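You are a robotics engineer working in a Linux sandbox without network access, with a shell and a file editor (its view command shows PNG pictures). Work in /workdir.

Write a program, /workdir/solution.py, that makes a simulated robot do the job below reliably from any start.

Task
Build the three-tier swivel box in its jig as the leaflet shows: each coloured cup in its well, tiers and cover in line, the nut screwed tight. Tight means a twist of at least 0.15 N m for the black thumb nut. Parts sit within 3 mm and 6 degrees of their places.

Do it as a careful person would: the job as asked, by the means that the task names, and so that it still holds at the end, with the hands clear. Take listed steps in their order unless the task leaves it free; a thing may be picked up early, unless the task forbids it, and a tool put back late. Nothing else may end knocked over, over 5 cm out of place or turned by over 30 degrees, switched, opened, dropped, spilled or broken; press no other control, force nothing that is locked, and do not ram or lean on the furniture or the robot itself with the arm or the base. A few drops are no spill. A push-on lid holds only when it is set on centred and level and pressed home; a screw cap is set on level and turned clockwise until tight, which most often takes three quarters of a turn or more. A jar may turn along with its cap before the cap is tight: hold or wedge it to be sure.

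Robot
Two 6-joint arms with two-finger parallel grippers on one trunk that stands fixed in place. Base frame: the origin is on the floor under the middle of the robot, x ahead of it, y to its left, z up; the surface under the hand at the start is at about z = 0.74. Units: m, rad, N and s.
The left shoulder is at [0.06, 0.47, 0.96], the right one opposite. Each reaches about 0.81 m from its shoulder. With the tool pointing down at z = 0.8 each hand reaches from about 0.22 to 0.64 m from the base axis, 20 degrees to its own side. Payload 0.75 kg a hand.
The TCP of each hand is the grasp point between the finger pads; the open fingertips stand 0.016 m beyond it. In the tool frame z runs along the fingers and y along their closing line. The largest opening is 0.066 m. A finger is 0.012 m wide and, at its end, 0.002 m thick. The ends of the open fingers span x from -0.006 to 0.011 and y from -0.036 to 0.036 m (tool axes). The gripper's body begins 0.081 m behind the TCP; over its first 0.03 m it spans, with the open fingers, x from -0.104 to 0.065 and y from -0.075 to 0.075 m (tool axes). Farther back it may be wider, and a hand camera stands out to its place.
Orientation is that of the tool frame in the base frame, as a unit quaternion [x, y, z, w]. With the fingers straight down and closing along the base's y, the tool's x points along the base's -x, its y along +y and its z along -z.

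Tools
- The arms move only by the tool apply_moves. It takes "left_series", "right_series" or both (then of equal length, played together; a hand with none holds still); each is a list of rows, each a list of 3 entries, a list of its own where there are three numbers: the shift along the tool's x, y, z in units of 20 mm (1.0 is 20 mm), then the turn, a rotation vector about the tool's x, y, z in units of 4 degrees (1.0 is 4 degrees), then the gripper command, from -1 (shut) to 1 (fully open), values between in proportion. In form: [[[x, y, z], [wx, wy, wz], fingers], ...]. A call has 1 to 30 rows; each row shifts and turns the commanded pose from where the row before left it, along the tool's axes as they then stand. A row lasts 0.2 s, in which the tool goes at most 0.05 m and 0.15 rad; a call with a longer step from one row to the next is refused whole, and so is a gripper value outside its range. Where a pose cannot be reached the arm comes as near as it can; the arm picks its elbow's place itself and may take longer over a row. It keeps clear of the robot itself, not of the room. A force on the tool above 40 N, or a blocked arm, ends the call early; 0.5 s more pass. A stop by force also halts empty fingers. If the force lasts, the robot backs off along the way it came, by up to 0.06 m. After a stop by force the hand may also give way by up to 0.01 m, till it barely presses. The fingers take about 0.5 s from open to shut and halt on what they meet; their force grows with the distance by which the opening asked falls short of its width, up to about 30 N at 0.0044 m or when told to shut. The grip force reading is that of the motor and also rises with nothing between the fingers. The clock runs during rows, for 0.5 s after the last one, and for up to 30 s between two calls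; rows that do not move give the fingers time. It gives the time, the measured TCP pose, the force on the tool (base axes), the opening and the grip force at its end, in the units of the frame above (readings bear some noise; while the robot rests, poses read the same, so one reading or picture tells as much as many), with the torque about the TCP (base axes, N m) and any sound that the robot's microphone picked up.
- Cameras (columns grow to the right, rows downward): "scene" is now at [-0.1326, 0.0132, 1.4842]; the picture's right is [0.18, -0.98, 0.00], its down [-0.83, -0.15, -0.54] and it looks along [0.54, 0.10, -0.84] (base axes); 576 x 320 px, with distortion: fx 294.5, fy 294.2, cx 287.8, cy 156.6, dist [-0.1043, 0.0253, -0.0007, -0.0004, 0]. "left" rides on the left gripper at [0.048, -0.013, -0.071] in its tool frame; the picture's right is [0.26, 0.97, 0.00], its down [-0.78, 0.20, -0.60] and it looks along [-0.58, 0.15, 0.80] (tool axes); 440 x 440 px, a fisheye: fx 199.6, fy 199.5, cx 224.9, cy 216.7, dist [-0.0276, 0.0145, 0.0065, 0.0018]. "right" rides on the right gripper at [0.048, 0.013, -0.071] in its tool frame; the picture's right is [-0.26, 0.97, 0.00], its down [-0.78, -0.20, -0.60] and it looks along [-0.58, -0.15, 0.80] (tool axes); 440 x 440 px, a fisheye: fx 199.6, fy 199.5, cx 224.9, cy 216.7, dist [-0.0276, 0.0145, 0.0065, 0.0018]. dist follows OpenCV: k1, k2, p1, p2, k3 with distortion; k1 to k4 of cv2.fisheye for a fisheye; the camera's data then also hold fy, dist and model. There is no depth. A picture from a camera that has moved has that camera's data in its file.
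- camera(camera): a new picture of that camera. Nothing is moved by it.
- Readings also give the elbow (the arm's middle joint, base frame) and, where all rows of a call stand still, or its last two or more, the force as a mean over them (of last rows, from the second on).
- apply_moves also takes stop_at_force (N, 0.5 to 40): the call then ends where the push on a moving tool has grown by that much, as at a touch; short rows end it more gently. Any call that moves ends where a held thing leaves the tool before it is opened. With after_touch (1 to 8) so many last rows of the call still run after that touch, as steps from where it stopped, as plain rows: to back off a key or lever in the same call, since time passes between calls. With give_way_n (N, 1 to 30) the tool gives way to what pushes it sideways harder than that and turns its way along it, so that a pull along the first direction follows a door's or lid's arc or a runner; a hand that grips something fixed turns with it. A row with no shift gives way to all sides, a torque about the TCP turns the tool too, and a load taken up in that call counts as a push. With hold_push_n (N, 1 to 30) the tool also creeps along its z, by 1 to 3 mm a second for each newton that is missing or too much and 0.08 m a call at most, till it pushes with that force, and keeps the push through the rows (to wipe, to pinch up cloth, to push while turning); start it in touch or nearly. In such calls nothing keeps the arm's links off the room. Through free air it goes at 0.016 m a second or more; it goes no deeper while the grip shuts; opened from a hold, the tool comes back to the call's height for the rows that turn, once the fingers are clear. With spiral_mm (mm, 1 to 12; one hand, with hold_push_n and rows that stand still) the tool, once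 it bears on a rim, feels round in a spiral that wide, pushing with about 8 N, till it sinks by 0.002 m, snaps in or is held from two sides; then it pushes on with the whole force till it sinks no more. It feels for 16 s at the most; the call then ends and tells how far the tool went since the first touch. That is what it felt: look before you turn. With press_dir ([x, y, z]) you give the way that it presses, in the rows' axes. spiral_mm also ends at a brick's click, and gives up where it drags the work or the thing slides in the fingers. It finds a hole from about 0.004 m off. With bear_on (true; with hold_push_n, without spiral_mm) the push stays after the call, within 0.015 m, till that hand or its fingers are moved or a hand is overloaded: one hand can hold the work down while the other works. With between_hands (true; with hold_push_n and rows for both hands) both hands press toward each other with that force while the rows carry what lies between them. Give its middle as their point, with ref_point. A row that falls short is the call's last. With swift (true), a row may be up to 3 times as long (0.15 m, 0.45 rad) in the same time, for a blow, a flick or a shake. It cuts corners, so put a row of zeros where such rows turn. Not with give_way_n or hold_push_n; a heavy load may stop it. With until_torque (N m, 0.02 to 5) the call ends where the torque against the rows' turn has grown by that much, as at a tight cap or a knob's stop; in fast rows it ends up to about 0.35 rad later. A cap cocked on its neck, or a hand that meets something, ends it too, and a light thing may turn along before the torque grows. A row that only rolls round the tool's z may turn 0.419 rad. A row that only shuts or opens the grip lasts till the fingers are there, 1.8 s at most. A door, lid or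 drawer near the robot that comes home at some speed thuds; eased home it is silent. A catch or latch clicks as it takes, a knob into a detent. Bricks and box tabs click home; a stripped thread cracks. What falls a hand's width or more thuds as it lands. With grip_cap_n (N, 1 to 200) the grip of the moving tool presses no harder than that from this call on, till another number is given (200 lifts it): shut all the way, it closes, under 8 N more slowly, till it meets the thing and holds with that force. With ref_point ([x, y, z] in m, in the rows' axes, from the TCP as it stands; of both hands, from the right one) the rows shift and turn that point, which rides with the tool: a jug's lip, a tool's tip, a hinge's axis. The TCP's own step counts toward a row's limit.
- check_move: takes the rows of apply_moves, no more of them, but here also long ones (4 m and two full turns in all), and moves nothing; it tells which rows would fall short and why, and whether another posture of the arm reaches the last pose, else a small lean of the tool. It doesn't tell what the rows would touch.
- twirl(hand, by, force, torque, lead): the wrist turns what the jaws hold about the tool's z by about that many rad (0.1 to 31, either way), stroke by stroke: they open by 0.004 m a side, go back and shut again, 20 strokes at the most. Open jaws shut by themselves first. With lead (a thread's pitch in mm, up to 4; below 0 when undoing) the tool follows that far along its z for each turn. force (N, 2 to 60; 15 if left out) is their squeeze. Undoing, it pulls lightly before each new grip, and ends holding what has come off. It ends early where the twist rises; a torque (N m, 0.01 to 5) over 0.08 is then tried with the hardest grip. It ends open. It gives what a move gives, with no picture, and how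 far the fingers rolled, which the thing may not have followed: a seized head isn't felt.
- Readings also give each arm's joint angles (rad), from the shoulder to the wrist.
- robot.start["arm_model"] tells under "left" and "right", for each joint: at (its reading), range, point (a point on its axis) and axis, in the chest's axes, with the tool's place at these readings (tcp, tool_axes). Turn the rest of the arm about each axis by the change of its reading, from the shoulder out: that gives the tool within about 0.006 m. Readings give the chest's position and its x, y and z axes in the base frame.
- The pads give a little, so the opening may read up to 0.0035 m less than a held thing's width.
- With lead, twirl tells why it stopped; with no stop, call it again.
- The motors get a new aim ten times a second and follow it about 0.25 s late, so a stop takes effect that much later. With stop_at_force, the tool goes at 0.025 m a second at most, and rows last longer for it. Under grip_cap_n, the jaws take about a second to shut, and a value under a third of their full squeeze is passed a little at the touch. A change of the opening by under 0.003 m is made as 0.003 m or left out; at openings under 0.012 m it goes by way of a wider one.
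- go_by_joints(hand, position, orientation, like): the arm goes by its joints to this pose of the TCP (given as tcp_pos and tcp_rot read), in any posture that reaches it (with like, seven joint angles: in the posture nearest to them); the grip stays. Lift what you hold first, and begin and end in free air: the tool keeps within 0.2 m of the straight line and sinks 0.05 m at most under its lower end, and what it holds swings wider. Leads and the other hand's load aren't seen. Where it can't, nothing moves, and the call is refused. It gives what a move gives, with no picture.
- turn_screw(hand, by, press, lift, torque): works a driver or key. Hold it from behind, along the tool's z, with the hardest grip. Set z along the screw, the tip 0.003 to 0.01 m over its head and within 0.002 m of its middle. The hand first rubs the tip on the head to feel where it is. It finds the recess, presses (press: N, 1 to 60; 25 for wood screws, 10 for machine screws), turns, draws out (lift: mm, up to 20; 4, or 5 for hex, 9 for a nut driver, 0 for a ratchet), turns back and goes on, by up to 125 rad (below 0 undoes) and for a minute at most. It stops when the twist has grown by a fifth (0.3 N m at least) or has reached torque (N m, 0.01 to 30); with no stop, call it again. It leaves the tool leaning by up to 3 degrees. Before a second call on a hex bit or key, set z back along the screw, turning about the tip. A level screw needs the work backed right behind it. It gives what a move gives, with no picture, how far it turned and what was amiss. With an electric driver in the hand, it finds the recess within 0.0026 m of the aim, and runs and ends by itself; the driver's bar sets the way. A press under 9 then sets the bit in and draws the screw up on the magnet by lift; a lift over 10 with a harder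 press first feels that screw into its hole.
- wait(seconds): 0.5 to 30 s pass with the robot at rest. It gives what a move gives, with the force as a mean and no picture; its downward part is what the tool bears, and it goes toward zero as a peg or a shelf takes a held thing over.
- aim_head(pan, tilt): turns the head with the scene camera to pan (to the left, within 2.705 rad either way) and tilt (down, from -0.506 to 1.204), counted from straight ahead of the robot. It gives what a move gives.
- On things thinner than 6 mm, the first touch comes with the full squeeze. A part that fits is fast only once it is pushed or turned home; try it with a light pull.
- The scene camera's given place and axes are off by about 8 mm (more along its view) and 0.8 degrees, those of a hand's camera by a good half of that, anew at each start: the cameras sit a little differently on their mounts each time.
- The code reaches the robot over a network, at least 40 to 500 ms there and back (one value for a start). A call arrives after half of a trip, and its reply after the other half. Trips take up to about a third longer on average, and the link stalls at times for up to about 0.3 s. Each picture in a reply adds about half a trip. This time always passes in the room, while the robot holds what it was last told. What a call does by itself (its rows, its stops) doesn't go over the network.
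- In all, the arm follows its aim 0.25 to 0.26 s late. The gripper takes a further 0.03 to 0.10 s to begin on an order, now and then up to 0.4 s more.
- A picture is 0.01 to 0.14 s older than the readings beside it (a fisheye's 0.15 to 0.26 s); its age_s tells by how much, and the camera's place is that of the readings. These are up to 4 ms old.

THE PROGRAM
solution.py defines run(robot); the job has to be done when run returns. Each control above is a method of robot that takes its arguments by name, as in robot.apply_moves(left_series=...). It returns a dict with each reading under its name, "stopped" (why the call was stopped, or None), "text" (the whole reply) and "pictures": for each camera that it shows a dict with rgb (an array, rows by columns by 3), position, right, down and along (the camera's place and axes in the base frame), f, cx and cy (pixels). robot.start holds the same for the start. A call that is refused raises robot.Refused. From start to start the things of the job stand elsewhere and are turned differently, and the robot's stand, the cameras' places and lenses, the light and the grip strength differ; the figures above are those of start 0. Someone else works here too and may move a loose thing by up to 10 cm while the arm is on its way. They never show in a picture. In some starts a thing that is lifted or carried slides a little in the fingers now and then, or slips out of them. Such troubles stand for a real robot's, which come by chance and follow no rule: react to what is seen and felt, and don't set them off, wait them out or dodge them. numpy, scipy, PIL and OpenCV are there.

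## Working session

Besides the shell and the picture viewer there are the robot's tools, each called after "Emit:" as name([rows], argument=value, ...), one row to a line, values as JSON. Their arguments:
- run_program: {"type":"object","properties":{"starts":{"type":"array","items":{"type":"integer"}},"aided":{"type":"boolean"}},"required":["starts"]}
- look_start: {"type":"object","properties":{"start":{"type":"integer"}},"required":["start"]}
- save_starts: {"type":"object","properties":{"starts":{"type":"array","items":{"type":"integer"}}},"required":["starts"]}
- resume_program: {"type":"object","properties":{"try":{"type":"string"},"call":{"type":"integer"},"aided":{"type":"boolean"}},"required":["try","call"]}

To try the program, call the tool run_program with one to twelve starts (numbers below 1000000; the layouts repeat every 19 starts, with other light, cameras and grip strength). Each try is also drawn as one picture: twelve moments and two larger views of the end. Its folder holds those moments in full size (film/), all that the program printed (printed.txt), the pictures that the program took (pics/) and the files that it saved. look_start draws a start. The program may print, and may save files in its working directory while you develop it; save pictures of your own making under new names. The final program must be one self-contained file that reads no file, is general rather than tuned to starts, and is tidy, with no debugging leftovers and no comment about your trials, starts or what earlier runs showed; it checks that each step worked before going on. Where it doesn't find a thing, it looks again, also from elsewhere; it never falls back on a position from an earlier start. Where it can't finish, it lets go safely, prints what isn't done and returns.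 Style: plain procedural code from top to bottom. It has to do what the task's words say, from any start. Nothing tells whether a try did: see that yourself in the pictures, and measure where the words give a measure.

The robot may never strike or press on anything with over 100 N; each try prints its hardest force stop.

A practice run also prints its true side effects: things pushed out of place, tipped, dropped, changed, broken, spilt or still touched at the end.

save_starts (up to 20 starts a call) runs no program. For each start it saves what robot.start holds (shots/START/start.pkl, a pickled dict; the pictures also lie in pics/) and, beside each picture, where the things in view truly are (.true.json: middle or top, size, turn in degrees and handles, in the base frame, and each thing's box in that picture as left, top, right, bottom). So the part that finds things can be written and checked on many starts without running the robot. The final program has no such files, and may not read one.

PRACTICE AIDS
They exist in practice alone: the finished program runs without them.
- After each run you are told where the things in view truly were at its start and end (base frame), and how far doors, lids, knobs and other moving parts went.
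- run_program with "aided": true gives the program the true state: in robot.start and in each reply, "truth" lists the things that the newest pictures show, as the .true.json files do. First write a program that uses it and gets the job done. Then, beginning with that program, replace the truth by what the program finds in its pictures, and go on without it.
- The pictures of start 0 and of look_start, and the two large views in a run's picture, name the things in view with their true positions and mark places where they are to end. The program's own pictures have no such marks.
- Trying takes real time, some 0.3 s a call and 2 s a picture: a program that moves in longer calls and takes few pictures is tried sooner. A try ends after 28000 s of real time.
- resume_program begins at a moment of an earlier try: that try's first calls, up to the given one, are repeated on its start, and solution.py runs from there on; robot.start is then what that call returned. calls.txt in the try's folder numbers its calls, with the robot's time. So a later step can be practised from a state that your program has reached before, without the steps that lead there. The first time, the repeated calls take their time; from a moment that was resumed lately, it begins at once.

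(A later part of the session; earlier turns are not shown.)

```bash
cd /workdir; ls -R runs/003_start0; cat runs/003_start0/calls.txt; head -30 runs/003_start0/printed.txt; python3 - <<'E'
import pickle
L=pickle.load(open('/workdir/runs/003_start0/log.pkl','rb'))
for r in L:
    if 't' in r: print([l for l in r['text'].split('\n') if not l.startswith(('left','chest','head'))])
E
```

```text
runs/003_start0:
calls.txt
film
film.png
log.pkl
pics
printed.txt
solution.py

runs/003_start0/film:
00_0s.png
01_5s.png
02_5s.png
03_7s.png
04_7s.png
05_12s.png
06_12s.png
07_18s.png
08_18s.png
09_23s.png
10_23s.png
11_23s.png

runs/003_start0/pics:
000_left.json
000_left.png
000_right.json
000_right.png
000_scene.json
000_scene.png
005_scene.json
005_scene.png
007_right.json
007_right.png
010_right.json
010_right.png
012_right.json
012_right.png
014_right.json
014_right.png
017_right.json
017_right.png
019_right.json
019_right.png
021_right.json
021_right.png
024_right.json
024_right.png
1 3.0 s apply_moves
2 5.3 s apply_moves
3 6.7 s aim_head
4 6.8 s camera
5 10.4 s apply_moves
6 10.6 s camera
7 12.2 s apply_moves
8 12.3 s camera
9 13.8 s apply_moves
10 14.1 s camera
11 15.8 s apply_moves
12 16.0 s camera
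13 17.6 s apply_moves
14 17.8 s camera
15 19.7 s apply_moves
16 19.9 s camera
17 21.3 s apply_moves
18 21.4 s camera
19 22.8 s apply_moves
20 23.0 s camera
['Refused', 'start']
left cmd [0.3  0.4  1.05] got [0.3016, 0.3981, 1.0491] rot err [-0.4584  0.6875 -0.2292] 3.0 None [] [11.3, -3.3, 7.0]
t: 3.0
left_tcp_pos: [0.3016, 0.3981, 1.0491]
left_tcp_rot: [0.002, 1.0, -0.004, -0.006]
left_wrist_force: [11.3, -3.3, 7.0]
left_ft_torque: [0.16, 0.28, 0.03]
left_gripper_width: 0.066
left_grip_force: 0.0
left_joint angles: [0.279, -0.346, 0.0, 1.96, 0.012, 1.538, 0.274]
left_elbow: [0.0159, 0.483, 1.262]
right_tcp_pos: [0.3088, -0.1746, 1.0591]
right_tcp_rot: [-0.001, 1.0, -0.004, -0.003]
right_wrist_force: [-1.0, -2.0, -0.7]
right_ft_torque: [0.09, 0.01, 0.02]
right_gripper_width: 0.066
right_grip_force: 0.1
right_joint angles: [0.871, 0.096, 0.0, 1.456, 0.0, 1.6, 0.869]
right_elbow: [0.1171, -0.4031, 1.253]
left joints allow a turn about the tool's z of: [3.316, -2.793]
chest position: [0.0001, 0.0002, 0.9599]
chest axes: [[1.0, 0.0, 0.0], [0.0, 1.0, 0.0], [0.0, 0.0, 1.0]]
head pan, tilt: [0.176, 0.997]
dict_keys(['stopped', 'text', 't', 'left_tcp_pos', 'left_tcp_rot', 'left_wrist_force', 'left_ft_torque', 'left_gripper_width', 'left_grip_force', 'left_joint angles', 'left_elbow', 'right_tcp_pos', 'right_tcp_rot', 'right_wrist_force', 'right_ft_torque', 'right_gripper_width', 'right_grip_force', 'right_joint angles', 'right_elbow', "left joints allow a turn about the tool's z of", 'chest position', 'chest axes', 'head pan, tilt', 'truth', 'pictures'])
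right cmd [ 0.3  -0.4   1.05] got [0.3019, -0.3983, 1.0483] rot err [0.2292 0.6875 0.1146] 5.3 None [] [10.8, 4.3, 4.2]
t: 6.7
left_tcp_pos: [0.3011, 0.3993, 1.0486]
left_tcp_rot: [0.001, 1.0, -0.004, -0.007]
left_wrist_force: [10.9, -3.5, 5.0]
left_ft_torque: [0.13, 0.26, 0.02]
['t: 3.0', 'right_tcp_pos: [0.3088, -0.1746, 1.0591]', 'right_tcp_rot: [-0.001, 1.0, -0.004, -0.003]', 'right_wrist_force: [-1.0, -2.0, -0.7]', 'right_ft_torque: [0.09, 0.01, 0.02]', 'right_gripper_width: 0.066', 'right_grip_force: 0.1', 'right_joint angles: [0.871, 0.096, 0.0, 1.456, 0.0, 1.6, 0.869]', 'right_elbow: [0.1171, -0.4031, 1.253]']
['t: 5.3', 'right_tcp_pos: [0.3019, -0.3983, 1.0483]', 'right_tcp_rot: [-0.001, 1.0, 0.002, -0.006]', 'right_wrist_force: [10.8, 4.3, 4.2]', 'right_ft_torque: [-0.11, 0.01, -0.03]', 'right_gripper_width: 0.066', 'right_grip_force: 0.2', 'right_joint angles: [0.281, -0.344, 0.0, 1.963, 0.009, 1.534, 0.279]', 'right_elbow: [0.017, -0.4831, 1.2628]', "right joints allow a turn about the tool's z of: [2.793, -3.316]"]
['t: 10.4', 'right_tcp_pos: [0.4979, -0.0723, 0.9817]', 'right_tcp_rot: [0.002, 0.955, 0.002, 0.297]', 'right_wrist_force: [-12.0, -17.1, -4.3]', 'right_ft_torque: [0.26, -0.06, 0.17]', 'right_gripper_width: 0.066', 'right_grip_force: 0.1', 'right_joint angles: [0.885, 0.581, 0.0, 1.094, -0.51, 1.11, 1.035]', 'right_elbow: [0.1961, -0.3041, 1.1782]', "right joints allow a turn about the tool's z of: [1.92, -4.014]"]
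['t: 12.2', 'right_tcp_pos: [0.5961, -0.0694, 0.9209]', 'right_tcp_rot: [0.001, 0.942, -0.001, 0.336]', 'right_wrist_force: [-18.7, -17.9, -1.1]', 'right_ft_torque: [-0.03, 0.18, -0.13]', 'right_gripper_width: 0.066', 'right_grip_force: 0.0', 'right_joint angles: [0.775, 0.915, 0.0, 0.723, -0.539, 1.045, 0.941]', 'right_elbow: [0.2559, -0.278, 1.096]', "right joints allow a turn about the tool's z of: [2.094, -4.014]"]
['t: 13.8', 'right_tcp_pos: [0.6172, -0.1382, 0.8763]', 'right_tcp_rot: [0.0, 0.945, -0.008, 0.326]', 'right_wrist_force: [21.6, 17.4, -4.1]', 'right_ft_torque: [-0.12, 0.25, -0.16]', 'right_gripper_width: 0.066', 'right_grip_force: 0.0', 'right_joint angles: [0.656, 0.827, 0.0, 1.033, -0.559, 0.82, 0.948]', 'right_elbow: [0.2671, -0.3111, 1.119]', "right joints allow a turn about the tool's z of: [2.094, -4.014]"]
['t: 15.8', 'right_tcp_pos: [0.6214, -0.0559, 0.9033]', 'right_tcp_rot: [0.004, 0.939, 0.004, 0.344]', 'right_wrist_force: [-5.3, -7.2, 3.1]', 'right_ft_torque: [0.07, -0.28, 0.11]', 'right_gripper_width: 0.066', 'right_grip_force: 0.1', 'right_joint angles: [0.763, 1.196, 0.0, 0.236, -0.494, 1.204, 0.831]', 'right_elbow: [0.2779, -0.2619, 1.0139]', 'right hand out of reach, approached as far as the arm can: row 4 (row 4: joint 2 at its end (1 is at the shoulder); short by 0.029 m and 0.0 rad)', "right joints allow a turn about the tool's z of: [2.094, -3.84]"]
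['t: 17.6', 'right_tcp_pos: [0.5962, -0.1263, 0.8281]', 'right_tcp_rot: [-0.002, 0.945, -0.009, 0.326]', 'right_wrist_force: [17.2, 15.8, -7.1]', 'right_ft_torque: [-0.14, 0.17, -0.16]', 'right_gripper_width: 0.066', 'right_grip_force: 0.1', 'right_joint angles: [0.7, 0.862, 0.0, 1.136, -0.661, 0.73, 1.107]', 'right_elbow: [0.2641, -0.298, 1.1102]', "right joints allow a turn about the tool's z of: [1.92, -4.189]"]
['t: 19.7', 'right_tcp_pos: [0.4988, -0.1251, 0.9496]', 'right_tcp_rot: [0.001, 1.0, 0.001, 0.002]', 'right_wrist_force: [-20.2, -14.7, -5.3]', 'right_ft_torque: [0.03, -0.23, -0.01]', 'right_gripper_width: 0.066', 'right_grip_force: 0.1', 'right_joint angles: [0.667, 0.81, 0.0, 0.675, 0.0, 1.653, 0.667]', 'right_elbow: [0.263, -0.31, 1.1239]', "right joints allow a turn about the tool's z of: [2.269, -3.665]"]
['t: 21.3', 'right_tcp_pos: [0.5, -0.1247, 0.8865]', 'right_tcp_rot: [0.001, 1.0, 0.004, 0.002]', 'right_wrist_force: [2.4, 2.2, 5.7]', 'right_ft_torque: [-0.26, 0.15, -0.02]', 'right_gripper_width: 0.066', 'right_grip_force: 0.1', 'right_joint angles: [0.663, 0.819, 0.0, 0.869, 0.005, 1.445, 0.663]', 'right_elbow: [0.265, -0.3101, 1.1209]', "right joints allow a turn about the tool's z of: [2.269, -3.665]"]
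['t: 22.8', 'right_tcp_pos: [0.4185, -0.1285, 0.8361]', 'right_tcp_rot: [-0.001, 1.0, -0.009, -0.012]', 'right_wrist_force: [14.7, 13.0, -4.3]', 'right_ft_torque: [-0.21, 0.15, 0.08]', 'right_gripper_width: 0.066', 'right_grip_force: 0.0', 'right_joint angles: [0.759, 0.651, 0.0, 1.354, 0.005, 1.166, 0.756]', 'right_elbow: [0.2261, -0.3119, 1.162]', "right joints allow a turn about the tool's z of: [2.269, -3.665]"]
```

View /workdir/runs/003_start0/film.png

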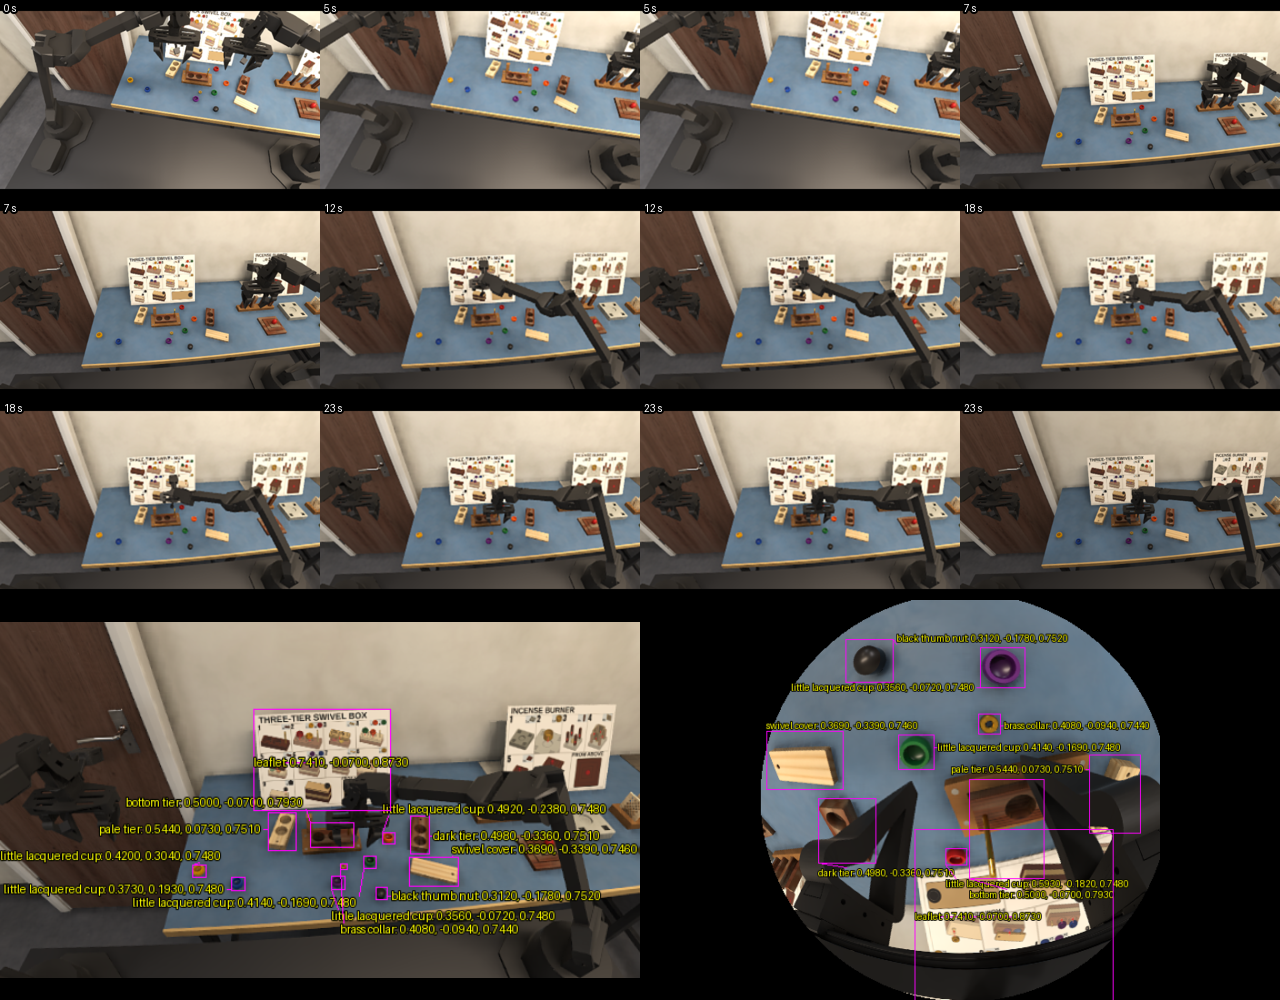

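```bash
cd /workdir; cat > cams.py <<'E'
import numpy as np, cv2, json
def load(path):
    p=json.load(open(path+'.json')); p['rgb']=cv2.imread(path+'.png')[:,:,::-1].copy(); return p
def Rof(p): 
    M=np.array([p['right'],p['down'],p['along']]).T
    u,s,v=np.linalg.svd(M); return u@v
def projc(p,X):
    X=np.asarray(X,float); d=p['dist']
    if p['model']=='fisheye':
        r=np.hypot(X[...,0],X[...,1])+1e-12; th=np.arctan2(r,X[...,2]); t2=th*th
        k=th*(1+t2*(d[0]+t2*(d[1]+t2*(d[2]+t2*d[3]))))/r
        return np.stack([p['f']*k*X[...,0]+p['cx'],p['fy']*k*X[...,1]+p['cy']],-1)
    x=X[...,0]/X[...,2];y=X[...,1]/X[...,2];r2=x*x+y*y
    k=1+r2*(d[0]+r2*(d[1]+r2*d[4]))
    return np.stack([p['f']*(x*k+2*d[2]*x*y+d[3]*(r2+2*x*x))+p['cx'],p['fy']*(y*k+d[2]*(r2+2*y*y)+2*d[3]*x*y)+p['cy']],-1)
def proj(p,X): return projc(p,(np.asarray(X,float)-np.array(p['position']))@Rof(p))
def plane(p,o,u,v,w,h):
    a,b=np.meshgrid(np.arange(w),np.arange(h))
    X=np.array(o)+a[...,None]*np.array(u)+b[...,None]*np.array(v)
    m=proj(p,X).astype(np.float32)
    return cv2.remap(p['rgb'],m[...,0],m[...,1],cv2.INTER_CUBIC)
def save(n,im): cv2.imwrite(n,np.ascontiguousarray(im[:,:,::-1]) if im.ndim==3 else im)
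E
python3 - <<'E'
from cams import *
ims=[]
for n in ['007','010','012','014','017','019']:
    p=load(f'runs/003_start0/pics/{n}_right')
    s=0.0006; t=np.radians(15)
    v=np.array([-np.sin(t),0,-np.cos(t)])*s; u=np.array([0,-s,0])
    ims.append(plane(p,np.array([0.741,-0.07,0.873])-u*330-v*260,u,v,660,520))
save('v/a.png',np.vstack([np.hstack(ims[i:i+2]) for i in (0,2,4)]))
E
```

```text
(no output)
```

View /workdir/v/a.png

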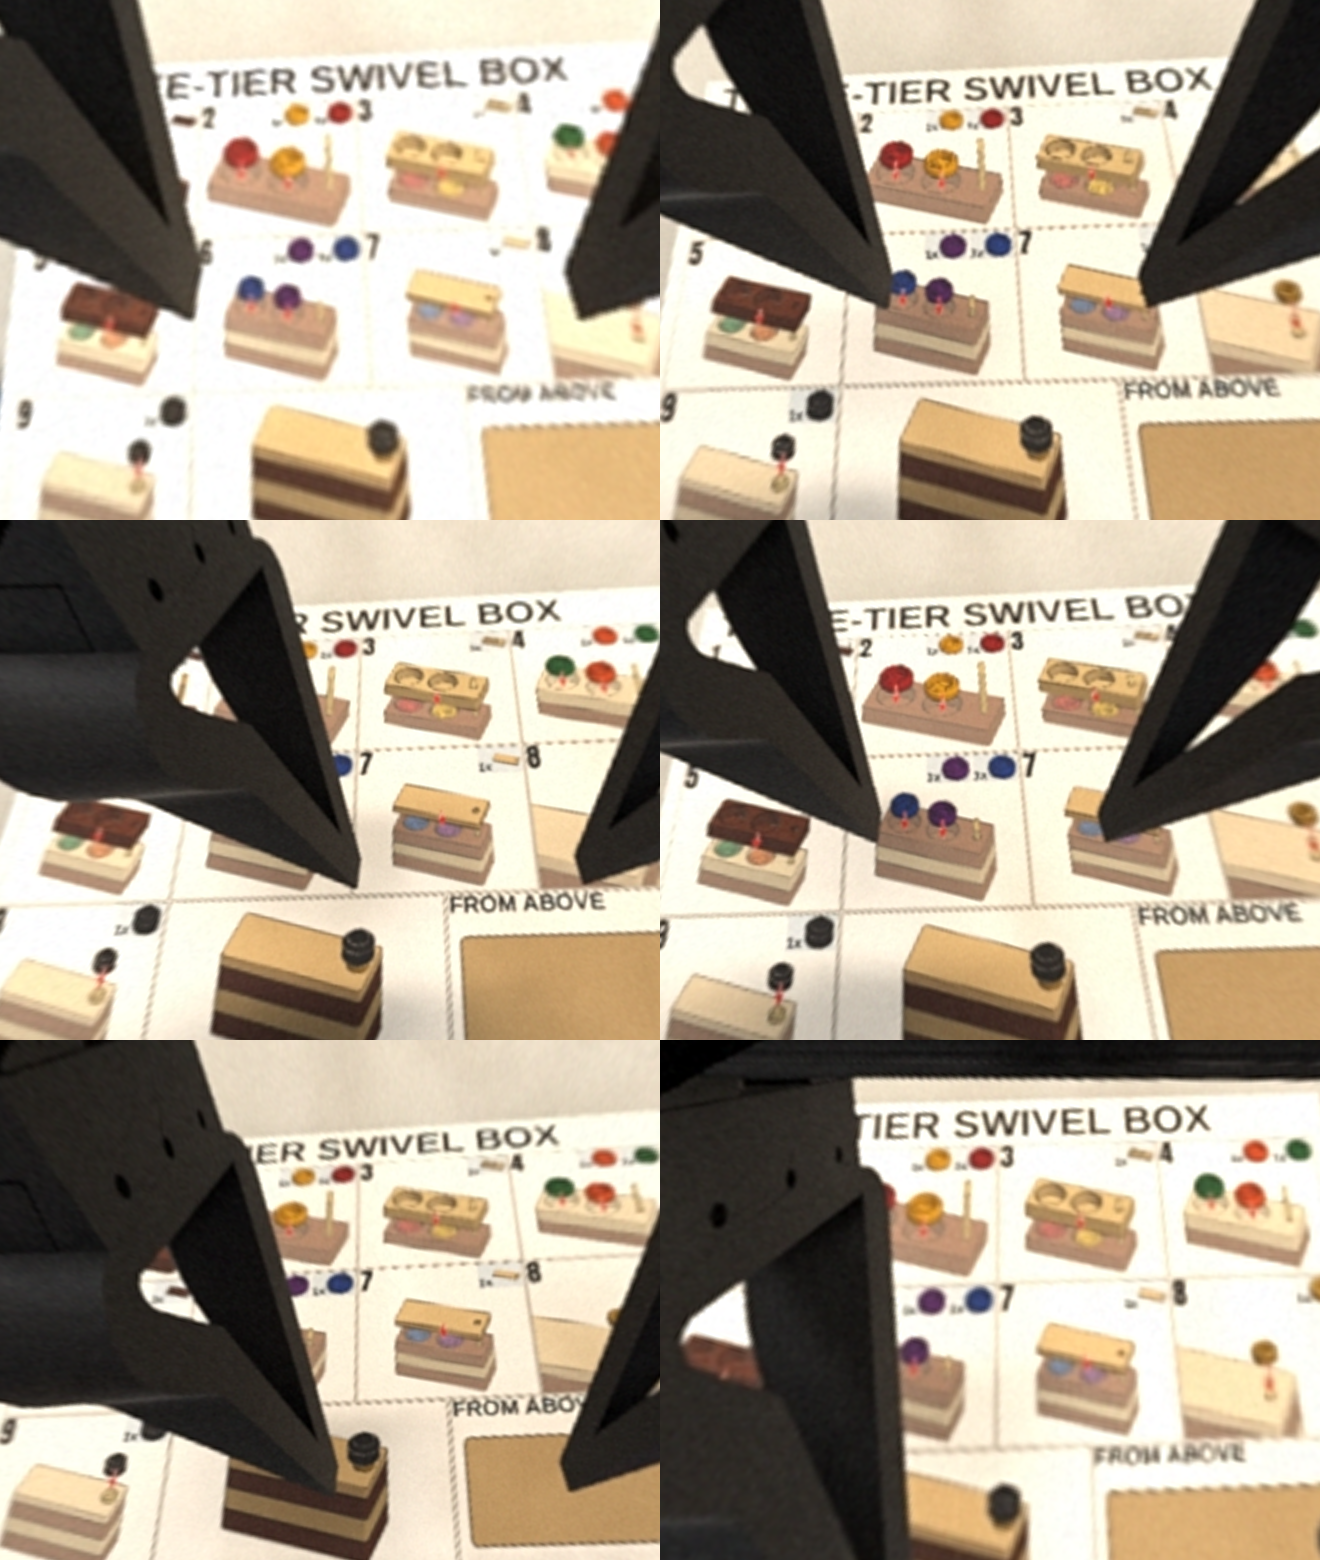

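```bash
cd /workdir; python3 - <<'E'
from cams import *
import pickle
ims=[]
for s in range(19):
    d=pickle.load(open(f'shots/{s}/start.pkl','rb'))
    th=[t for c in ['scene','left','right'] for t in json.load(open(f'/workdir/shots/{s}/pics/000_{c}.true.json'))['things']]
    b=[t for t in th if t['name']=='bottom tier'][0]['centre']
    row=[]
    for c in ['scene','left','right']:
        p=d['pictures'][c]
        s_=0.002; t=np.radians(15)
        v=np.array([-np.sin(t),0,-np.cos(t)])*s_; u=np.array([0,-s_,0])
        row.append(plane(p,np.array([b[0]+0.24,b[1],0.873])-u*130-v*90,u,v,260,180))
    ims.append(np.hstack(row))
ims.append(ims[0]*0)
save('v/a.png',np.vstack([np.hstack(ims[i:i+2]) for i in range(0,20,2)]))
a=[cv2.resize(load(f'runs/003_start0/pics/{n}_right')['rgb'][::-1,::-1],None,fx=2,fy=2,interpolation=cv2.INTER_CUBIC) for n in ['021','024']]
save('v/b.png',np.hstack(a))
E
```

```text
(no output)
```

View /workdir/v/a.png

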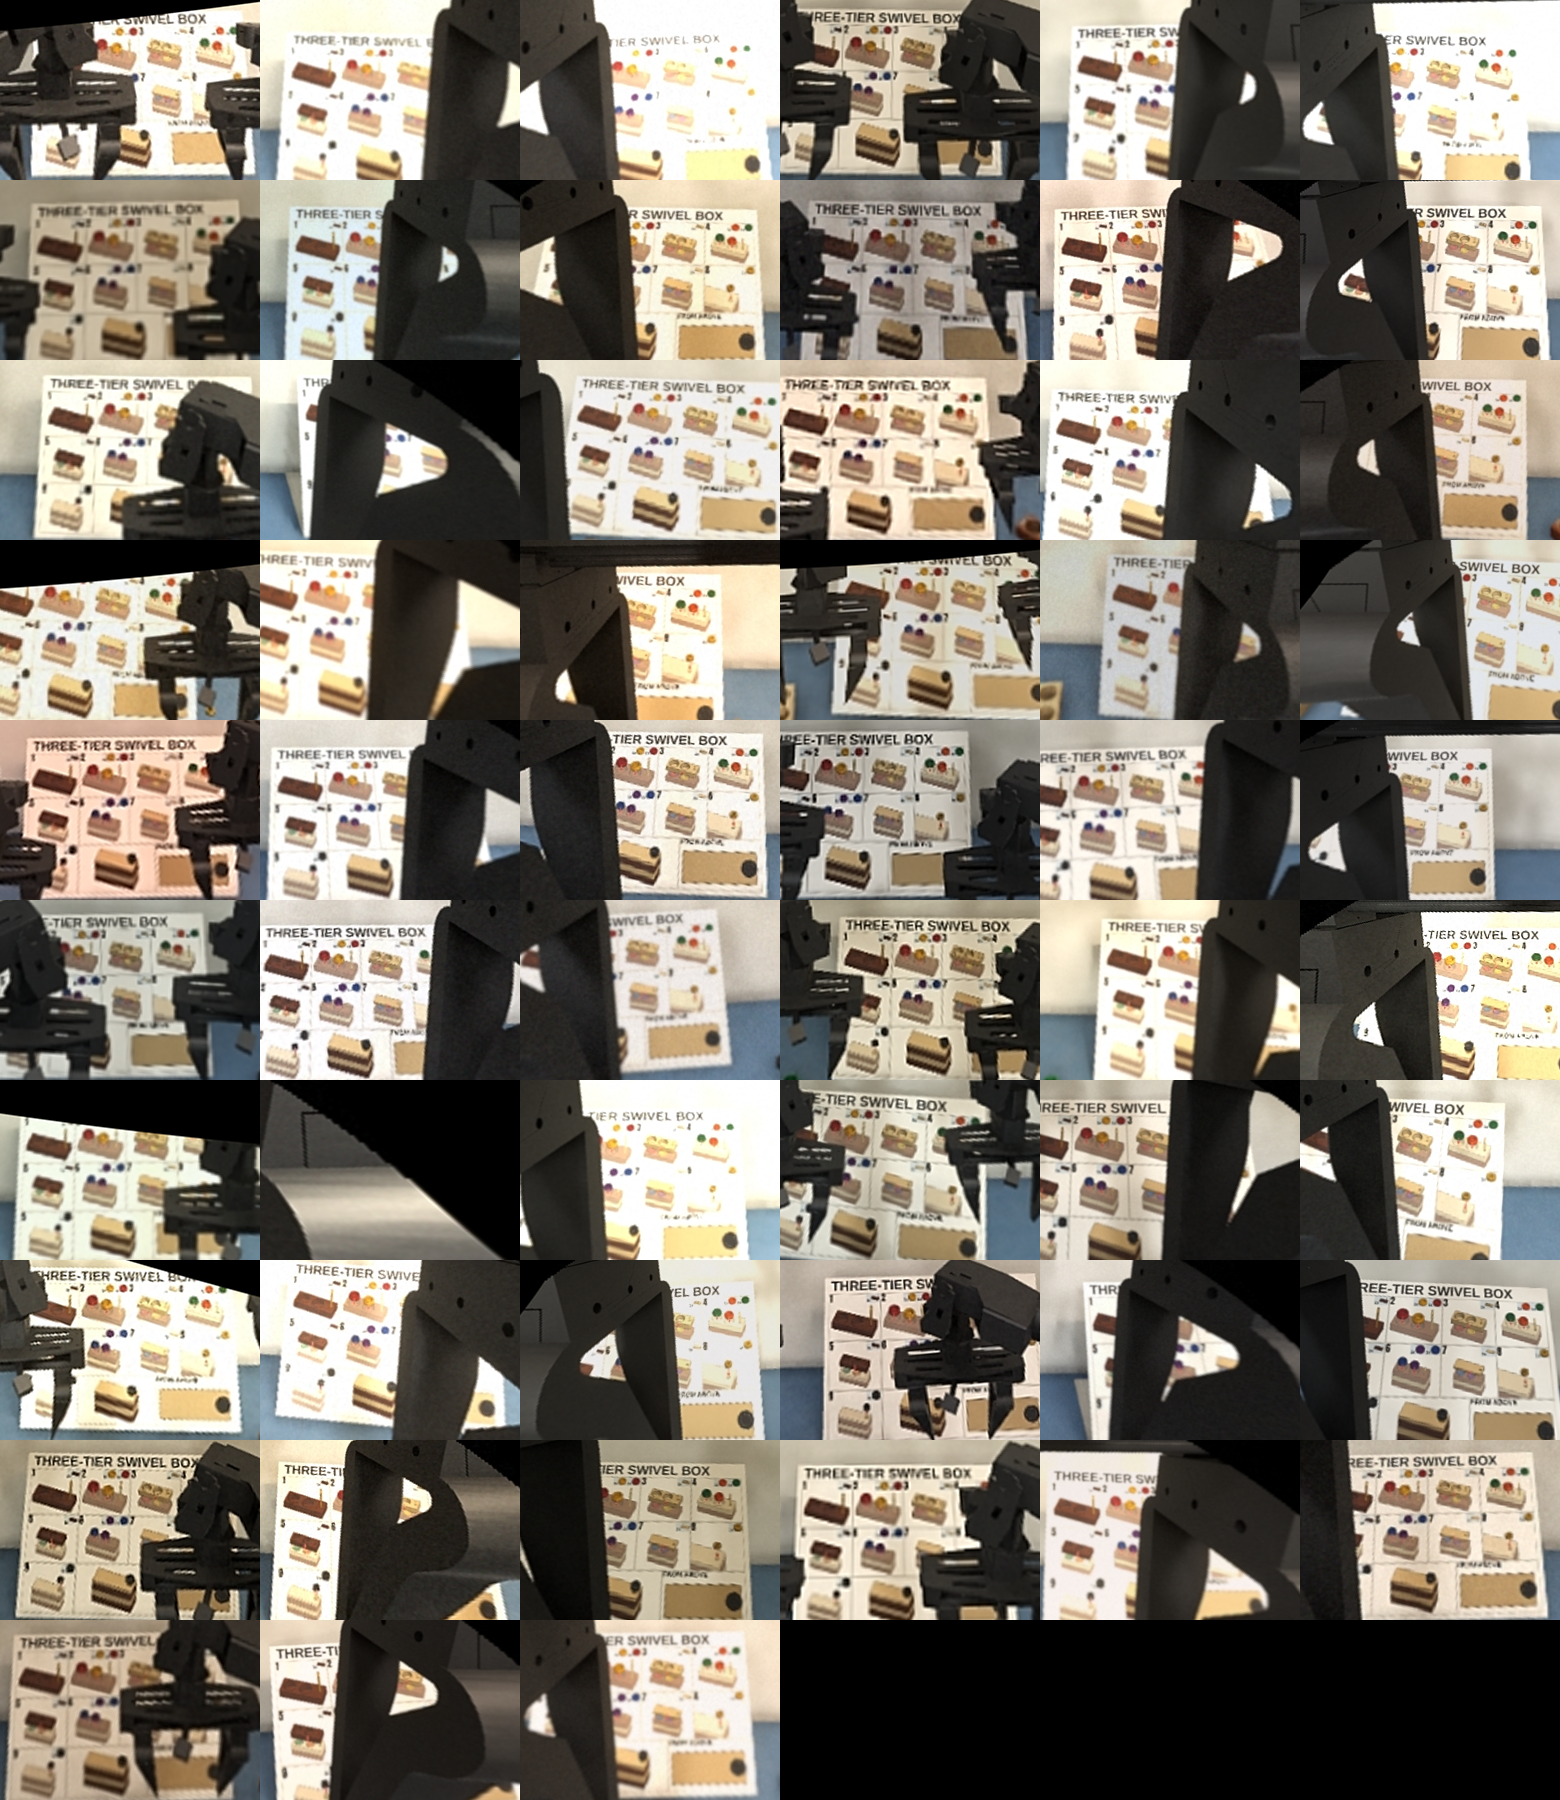

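View /workdir/v/b.png

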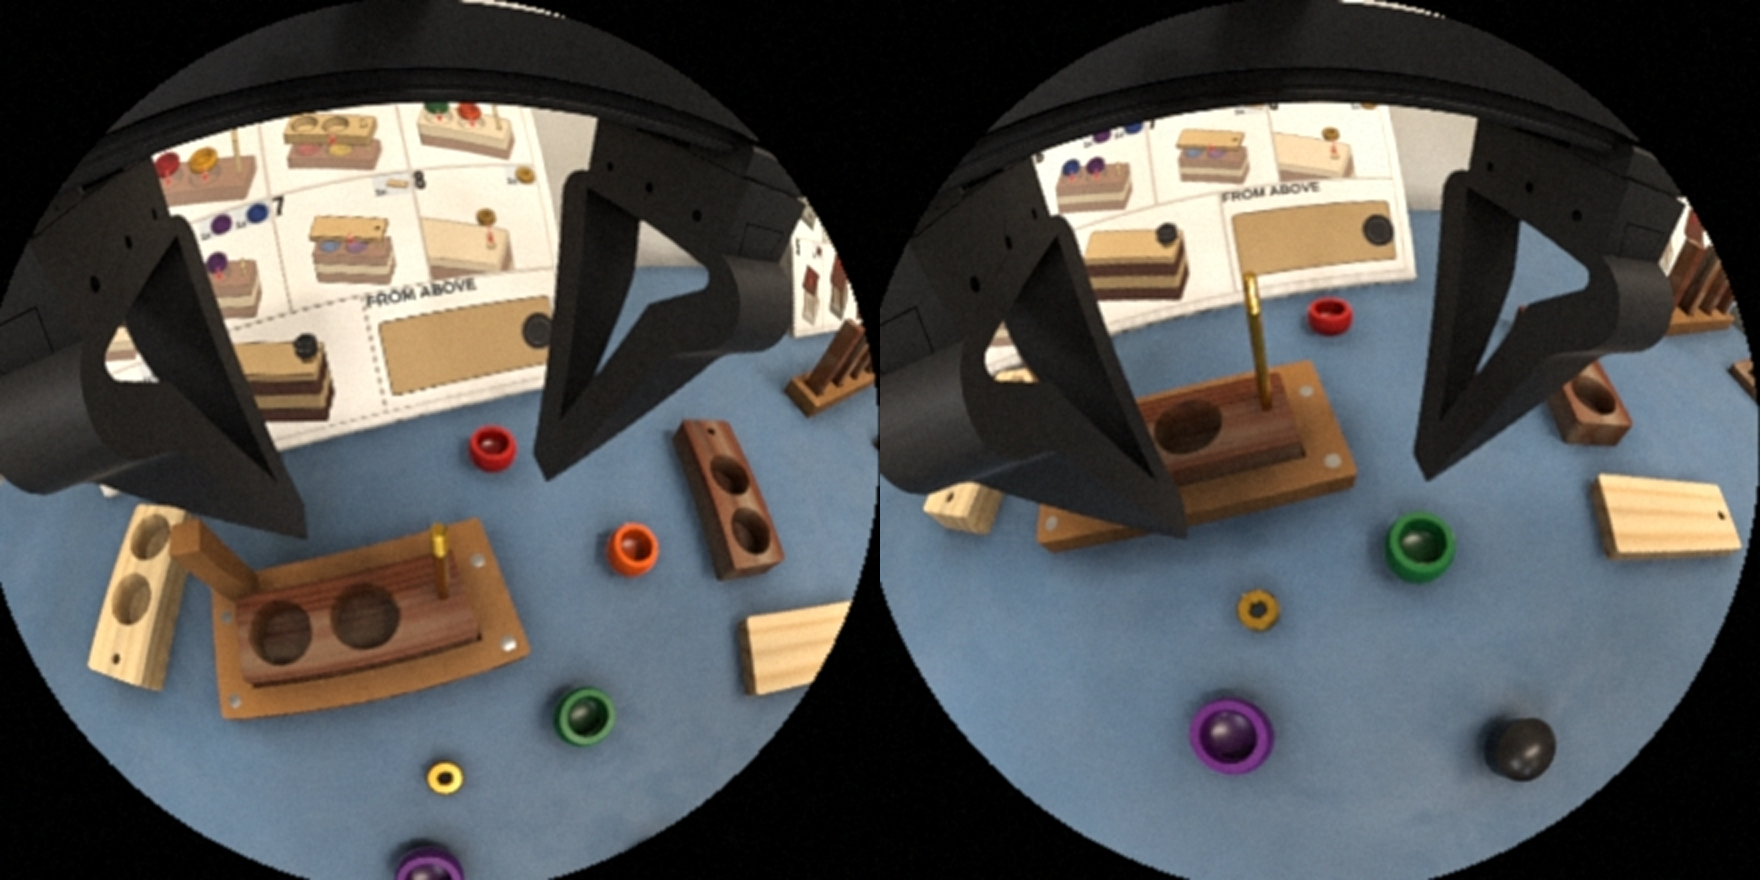

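```bash
cd /workdir; cat > kin.py <<'E'
import numpy as np
from scipy.spatial.transform import Rotation as Rot
np.set_printoptions(precision=4, suppress=True, linewidth=170)
DOWN = np.diag([-1.,1,-1])
def rx(a): c,s=np.cos(a),np.sin(a); return np.array([[1,0,0],[0,c,-s],[0,s,c]])
def ry(a): c,s=np.cos(a),np.sin(a); return np.array([[c,0,s],[0,1,0],[-s,0,c]])
def rz(a): c,s=np.cos(a),np.sin(a); return np.array([[c,-s,0],[s,c,0],[0,0,1]])
SIDE={'right':1,'left':-1}
LT=0.2
def fk(h,q,full=False):
    s=SIDE[h]; p=np.array([0.06,-0.47*s,0.96]); R=rz(s*q[0]); ax=[np.array([0,0,s])]; pt=[p]
    ax.append(R[:,1]); pt.append(p); R=R@ry(q[1]); p=p+R@[0.06,0,0.3]
    ax.append(R[:,1]); pt.append(p); R=R@ry(q[2]-np.pi/2); p=p+R@[0.3,0,0]
    ax.append(s*R[:,0]); pt.append(p); R=R@rx(s*q[3])
    ax.append(R[:,1]); pt.append(p); R=R@ry(q[4])
    ax.append(s*R[:,0]); pt.append(p); R=R@rx(s*q[5]); p=p+R@[LT,0,0]
    R=R@ry(np.pi/2)
    if full:
        J=np.array([np.r_[np.cross(a,p-o),a] for a,o in zip(ax,pt)]).T
        return p,R,J
    return p,R
def ik(h,p,R):
    s=SIDE[h]; w=p-LT*R[:,2]-[0.06,-0.47*s,0.96]
    a=np.arctan2(w[1],w[0]); r=np.hypot(w[0],w[1]); d=np.hypot(r,w[2]); l1=np.hypot(.06,.3); l2=.3
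    c=(l1*l1+d*d-l2*l2)/(2*l1*d)
    if c>1: return None
    up=np.arctan2(w[2],r)+np.arccos(c); q2=np.pi/2-up-np.arctan2(.06,.3)
    fo=np.arctan2(w[2]-l1*np.sin(up),r-l1*np.cos(up)); q3=np.pi/2-fo-q2
    M=(rz(a)@ry(-fo)).T@R@ry(-np.pi/2)
    q5=np.arccos(np.clip(M[0,0],-1,1)); q4=np.arctan2(M[1,0],-M[2,0]); q6=np.arctan2(M[0,1],M[0,2])
    return np.array([s*a,q2,q3,s*q4,q5,s*q6])
def joints(r,h): return np.delete(r[h+'_joint angles'],2)
def pose(r,h): return np.array(r[h+'_tcp_pos']),Rot.from_quat(r[h+'_tcp_rot']).as_matrix()
def rv(R): return Rot.from_matrix(R).as_rotvec()
E
python3 - <<'E'
from kin import *
import pickle
L=pickle.load(open('/workdir/runs/003_start0/log.pkl','rb'))
L+= [pickle.load(open(f'shots/{s}/start.pkl','rb')) for s in range(3)]
for r in L:
    if 't' in r:
      for h in ['right','left']:
        q=joints(r,h); p,R=fk(h,q); p2,R2=pose(r,h)
        print(h,(R.T@(p2-p))*1000,np.degrees(rv(R.T@R2)),ik(h,p,R)-q)
E
```

```text
right [ 0.0344 -0.1483 -0.5817] [ 0.0026 -0.0407  0.0002] [ 0. -0.  0.  0. -0.  0.]
left [ 0.3162 -0.0972  0.5425] [-0.0398 -0.0737 -0.0311] [ 0.  0.  0.  0. -0.  0.]
right [ 0.3706 -0.0992 -0.0707] [ 0.0855 -0.0828 -0.0216] [ 0.  0.  0. -0.  0.  0.]
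left [0.5201 0.2835 0.197 ] [-0.041   0.0419 -0.0876] [ 0. -0.  0.  0. -0.  0.]
right [ 0.514   0.0517 -0.1197] [-0.0119 -0.0111  0.0949] [ 0.  0.  0.  0. -0.  0.]
left [ 0.17   -0.2806 -0.0892] [-0.0109 -0.068  -0.0862] [ 0. -0.  0.  0.  0.  0.]
right [-0.0976 -0.4838 -0.601 ] [ 0.052  -0.0054  0.067 ] [-0.  0. -0.  0.  0. -0.]
left [ 0.2735  0.0176 -0.2901] [-0.0109 -0.068  -0.0862] [ 0. -0.  0.  0.  0.  0.]
right [ 0.1844  0.2112 -0.9341] [-0.0638 -0.1403 -0.0386] [ 0.  0. -0.  0.  0. -0.]
left [ 0.3735  0.0175 -0.2886] [-0.0109 -0.068  -0.0862] [ 0. -0.  0.  0.  0.  0.]
right [-0.4728 -0.1704 -0.4879] [-0.0365 -0.0918 -0.0014] [ 0.  0. -0.  0.  0. -0.]
left [-0.2146  0.3381 -0.3887] [-0.0066 -0.0989 -0.0813] [-0. -0.  0.  0.  0. -0.]
right [-0.285  -0.7323 -0.0658] [-0.057  -0.0662 -0.0792] [ 0.  0. -0.  0.  0. -0.]
left [ 0.27    0.4452 -0.3875] [-0.0375  0.0114 -0.0812] [-0. -0.  0.  0.  0. -0.]
right [-0.1784 -0.4631 -0.4996] [ 0.0129 -0.0676  0.1145] [ 0.  0. -0. -0.  0.  0.]
left [ 0.3713  0.444  -0.4861] [-0.0376 -0.1032 -0.0806] [-0. -0.  0.  0.  0. -0.]
right [ 0.5751 -0.0112 -0.5153] [ 0.0689 -0.0166  0.0797] [-0. -0.  0. -0. -0.  0.]
left [0.1942 0.5017 0.0116] [-0.0685  0.0072 -0.0822] [-0. -0.  0. -0. -0. -0.]
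right [ 0.5848 -0.3764  0.0874] [ 0.0644 -0.0294 -0.0584] [ 0. -0.  0.  0.  0.  0.]
left [ 0.1954  0.5006 -0.0884] [-0.0685  0.0072 -0.0822] [-0. -0.  0. -0. -0. -0.]
right [-0.0713 -0.2046 -0.482 ] [-0.038  -0.1283  0.003 ] [ 0.  0. -0.  0.  0. -0.]
left [ 0.579   0.4663 -0.3369] [ 0.0819 -0.2075 -0.0309] [ 0.  0. -0.  0.  0.  0.]
right [ 0.0113 -0.4821  0.006 ] [ 0.0119 -0.1072  0.0679] [ 0. -0.  0.  0.  0.  0.]
left [-0.1658  0.7231 -0.6017] [ 0.0412 -0.0143  0.0001] [ 0. -0.  0.  0. -0.  0.]
right [-0.1037 -0.2563 -0.2948] [-0.0556 -0.1172  0.1151] [ 0. -0.  0.  0. -0.  0.]
left [ 0.3375  0.4312 -0.5629] [-0.0264 -0.0321 -0.0002] [ 0.  0.  0. -0. -0.  0.]
```

```bash
cd /workdir; sed -i 's/^LT=0.2/LT=0.1997/' kin.py; cat > base.py <<'E'
import pickle, time
class Bot:
    def __init__(s,robot):
        s.robot=robot; s.r=robot.start; s.log=[]
        s.cmd={h:pose(robot.start,h) for h in SIDE}; s.g={h:1 for h in SIDE}
    def note(s,r,**kw):
        if 't' in r: s.r=r
        s.log.append(dict(r,cmd=dict(s.cmd),**kw)); return r
    def move(s,h,p,R,g=None,step=0.03,still=0,**kw):
        if g is not None: s.g[h]=g
        p0,R0=s.cmd[h]; p=np.array(p,float); v=rv(R0.T@R)
        n=int(max(1,np.ceil(np.linalg.norm(p-p0)/step),np.ceil(np.linalg.norm(v)/0.12)))
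        rows=[]
        for i in range(n):
            Ri=R0@Rot.from_rotvec(v*i/n).as_matrix()
            rows.append([list(Ri.T@(p-p0)/n/0.02),list(np.degrees(v/n)/4),s.g[h]])
        rows+=[[[0,0,0],[0,0,0],s.g[h]]]*still
        for i in range(0,len(rows),30):
            r=s.robot.apply_moves(**{h+'_series':rows[i:i+30]},**kw)
        s.cmd[h]=(p,R)
        ex=[l for l in r['text'].split('\n') if ':' not in l or l.split(':')[0] not in r]
        if r['stopped'] or ex: print('!!',r['stopped'],ex)
        return s.note(r,kind='move',hand=h)
    def jgo(s,h,p,R):
        r=s.robot.go_by_joints(hand=h,position=list(p),orientation=list(Rot.from_matrix(R).as_quat()))
        s.cmd[h]=(np.array(p,float),R)
        return s.note(r,kind='jgo',hand=h)
    def cam(s,c,**kw): return s.note(s.robot.camera(camera=c),kind='cam',hand=c,read=s.r,**kw)
    def save(s): pickle.dump(s.log,open('log.pkl','wb'))
E
cat > exp.py <<'E'
def run(robot):
    b=Bot(robot); h='right'
    b.move('left',[0.3,0.4,1.05],DOWN)
    p=np.array([0.47,-0.12,0.92]); R=rz(0.7)@ry(-0.3)@DOWN
    b.move(h,p+[-0.05,0,0.03],R)
    r=b.jgo(h,p,R); print(r['text'])
    q0=ik(h,p,R)
    def show(r,q): print('%6.1f'%r['t'],(q-q0)*1000,(joints(r,h)-q0)*1000,r[h+'_wrist_force'],r[h+'_ft_torque'])
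    show(r,q0)
    for i in range(3): show(b.note(robot.wait(seconds=1),kind='wait',hand=h),q0)
    for k in [1,2,3,4,5,6,5,4,3,2,1,0,-1,-2,-3,-4,-5,-6,-5,-4,-3,-2,-1,0,1,2,3,4,5,6]:
        q=q0+k*0.008*np.array([1,1,-1,1,1,1])
        show(b.move(h,*fk(h,q),still=2),q)
    for i in range(3): show(b.note(robot.wait(seconds=2),kind='wait',hand=h),q)
    rng=np.random.default_rng(0)
    for i in range(50):
        p=np.array([rng.uniform(.3,.5),rng.uniform(-.35,-.1),rng.uniform(.9,.98)]); R=rz(rng.uniform(0,1.2))@ry(-rng.uniform(0,.6))@DOWN
        q=ik(h,p,R)
        if q is None or q[1]>1.15: continue
        r=b.move(h,p,R,still=2); q0=q; show(r,q)
    b.save()
E
cat kin.py base.py exp.py > solution.py
```

```text
(no output)
```

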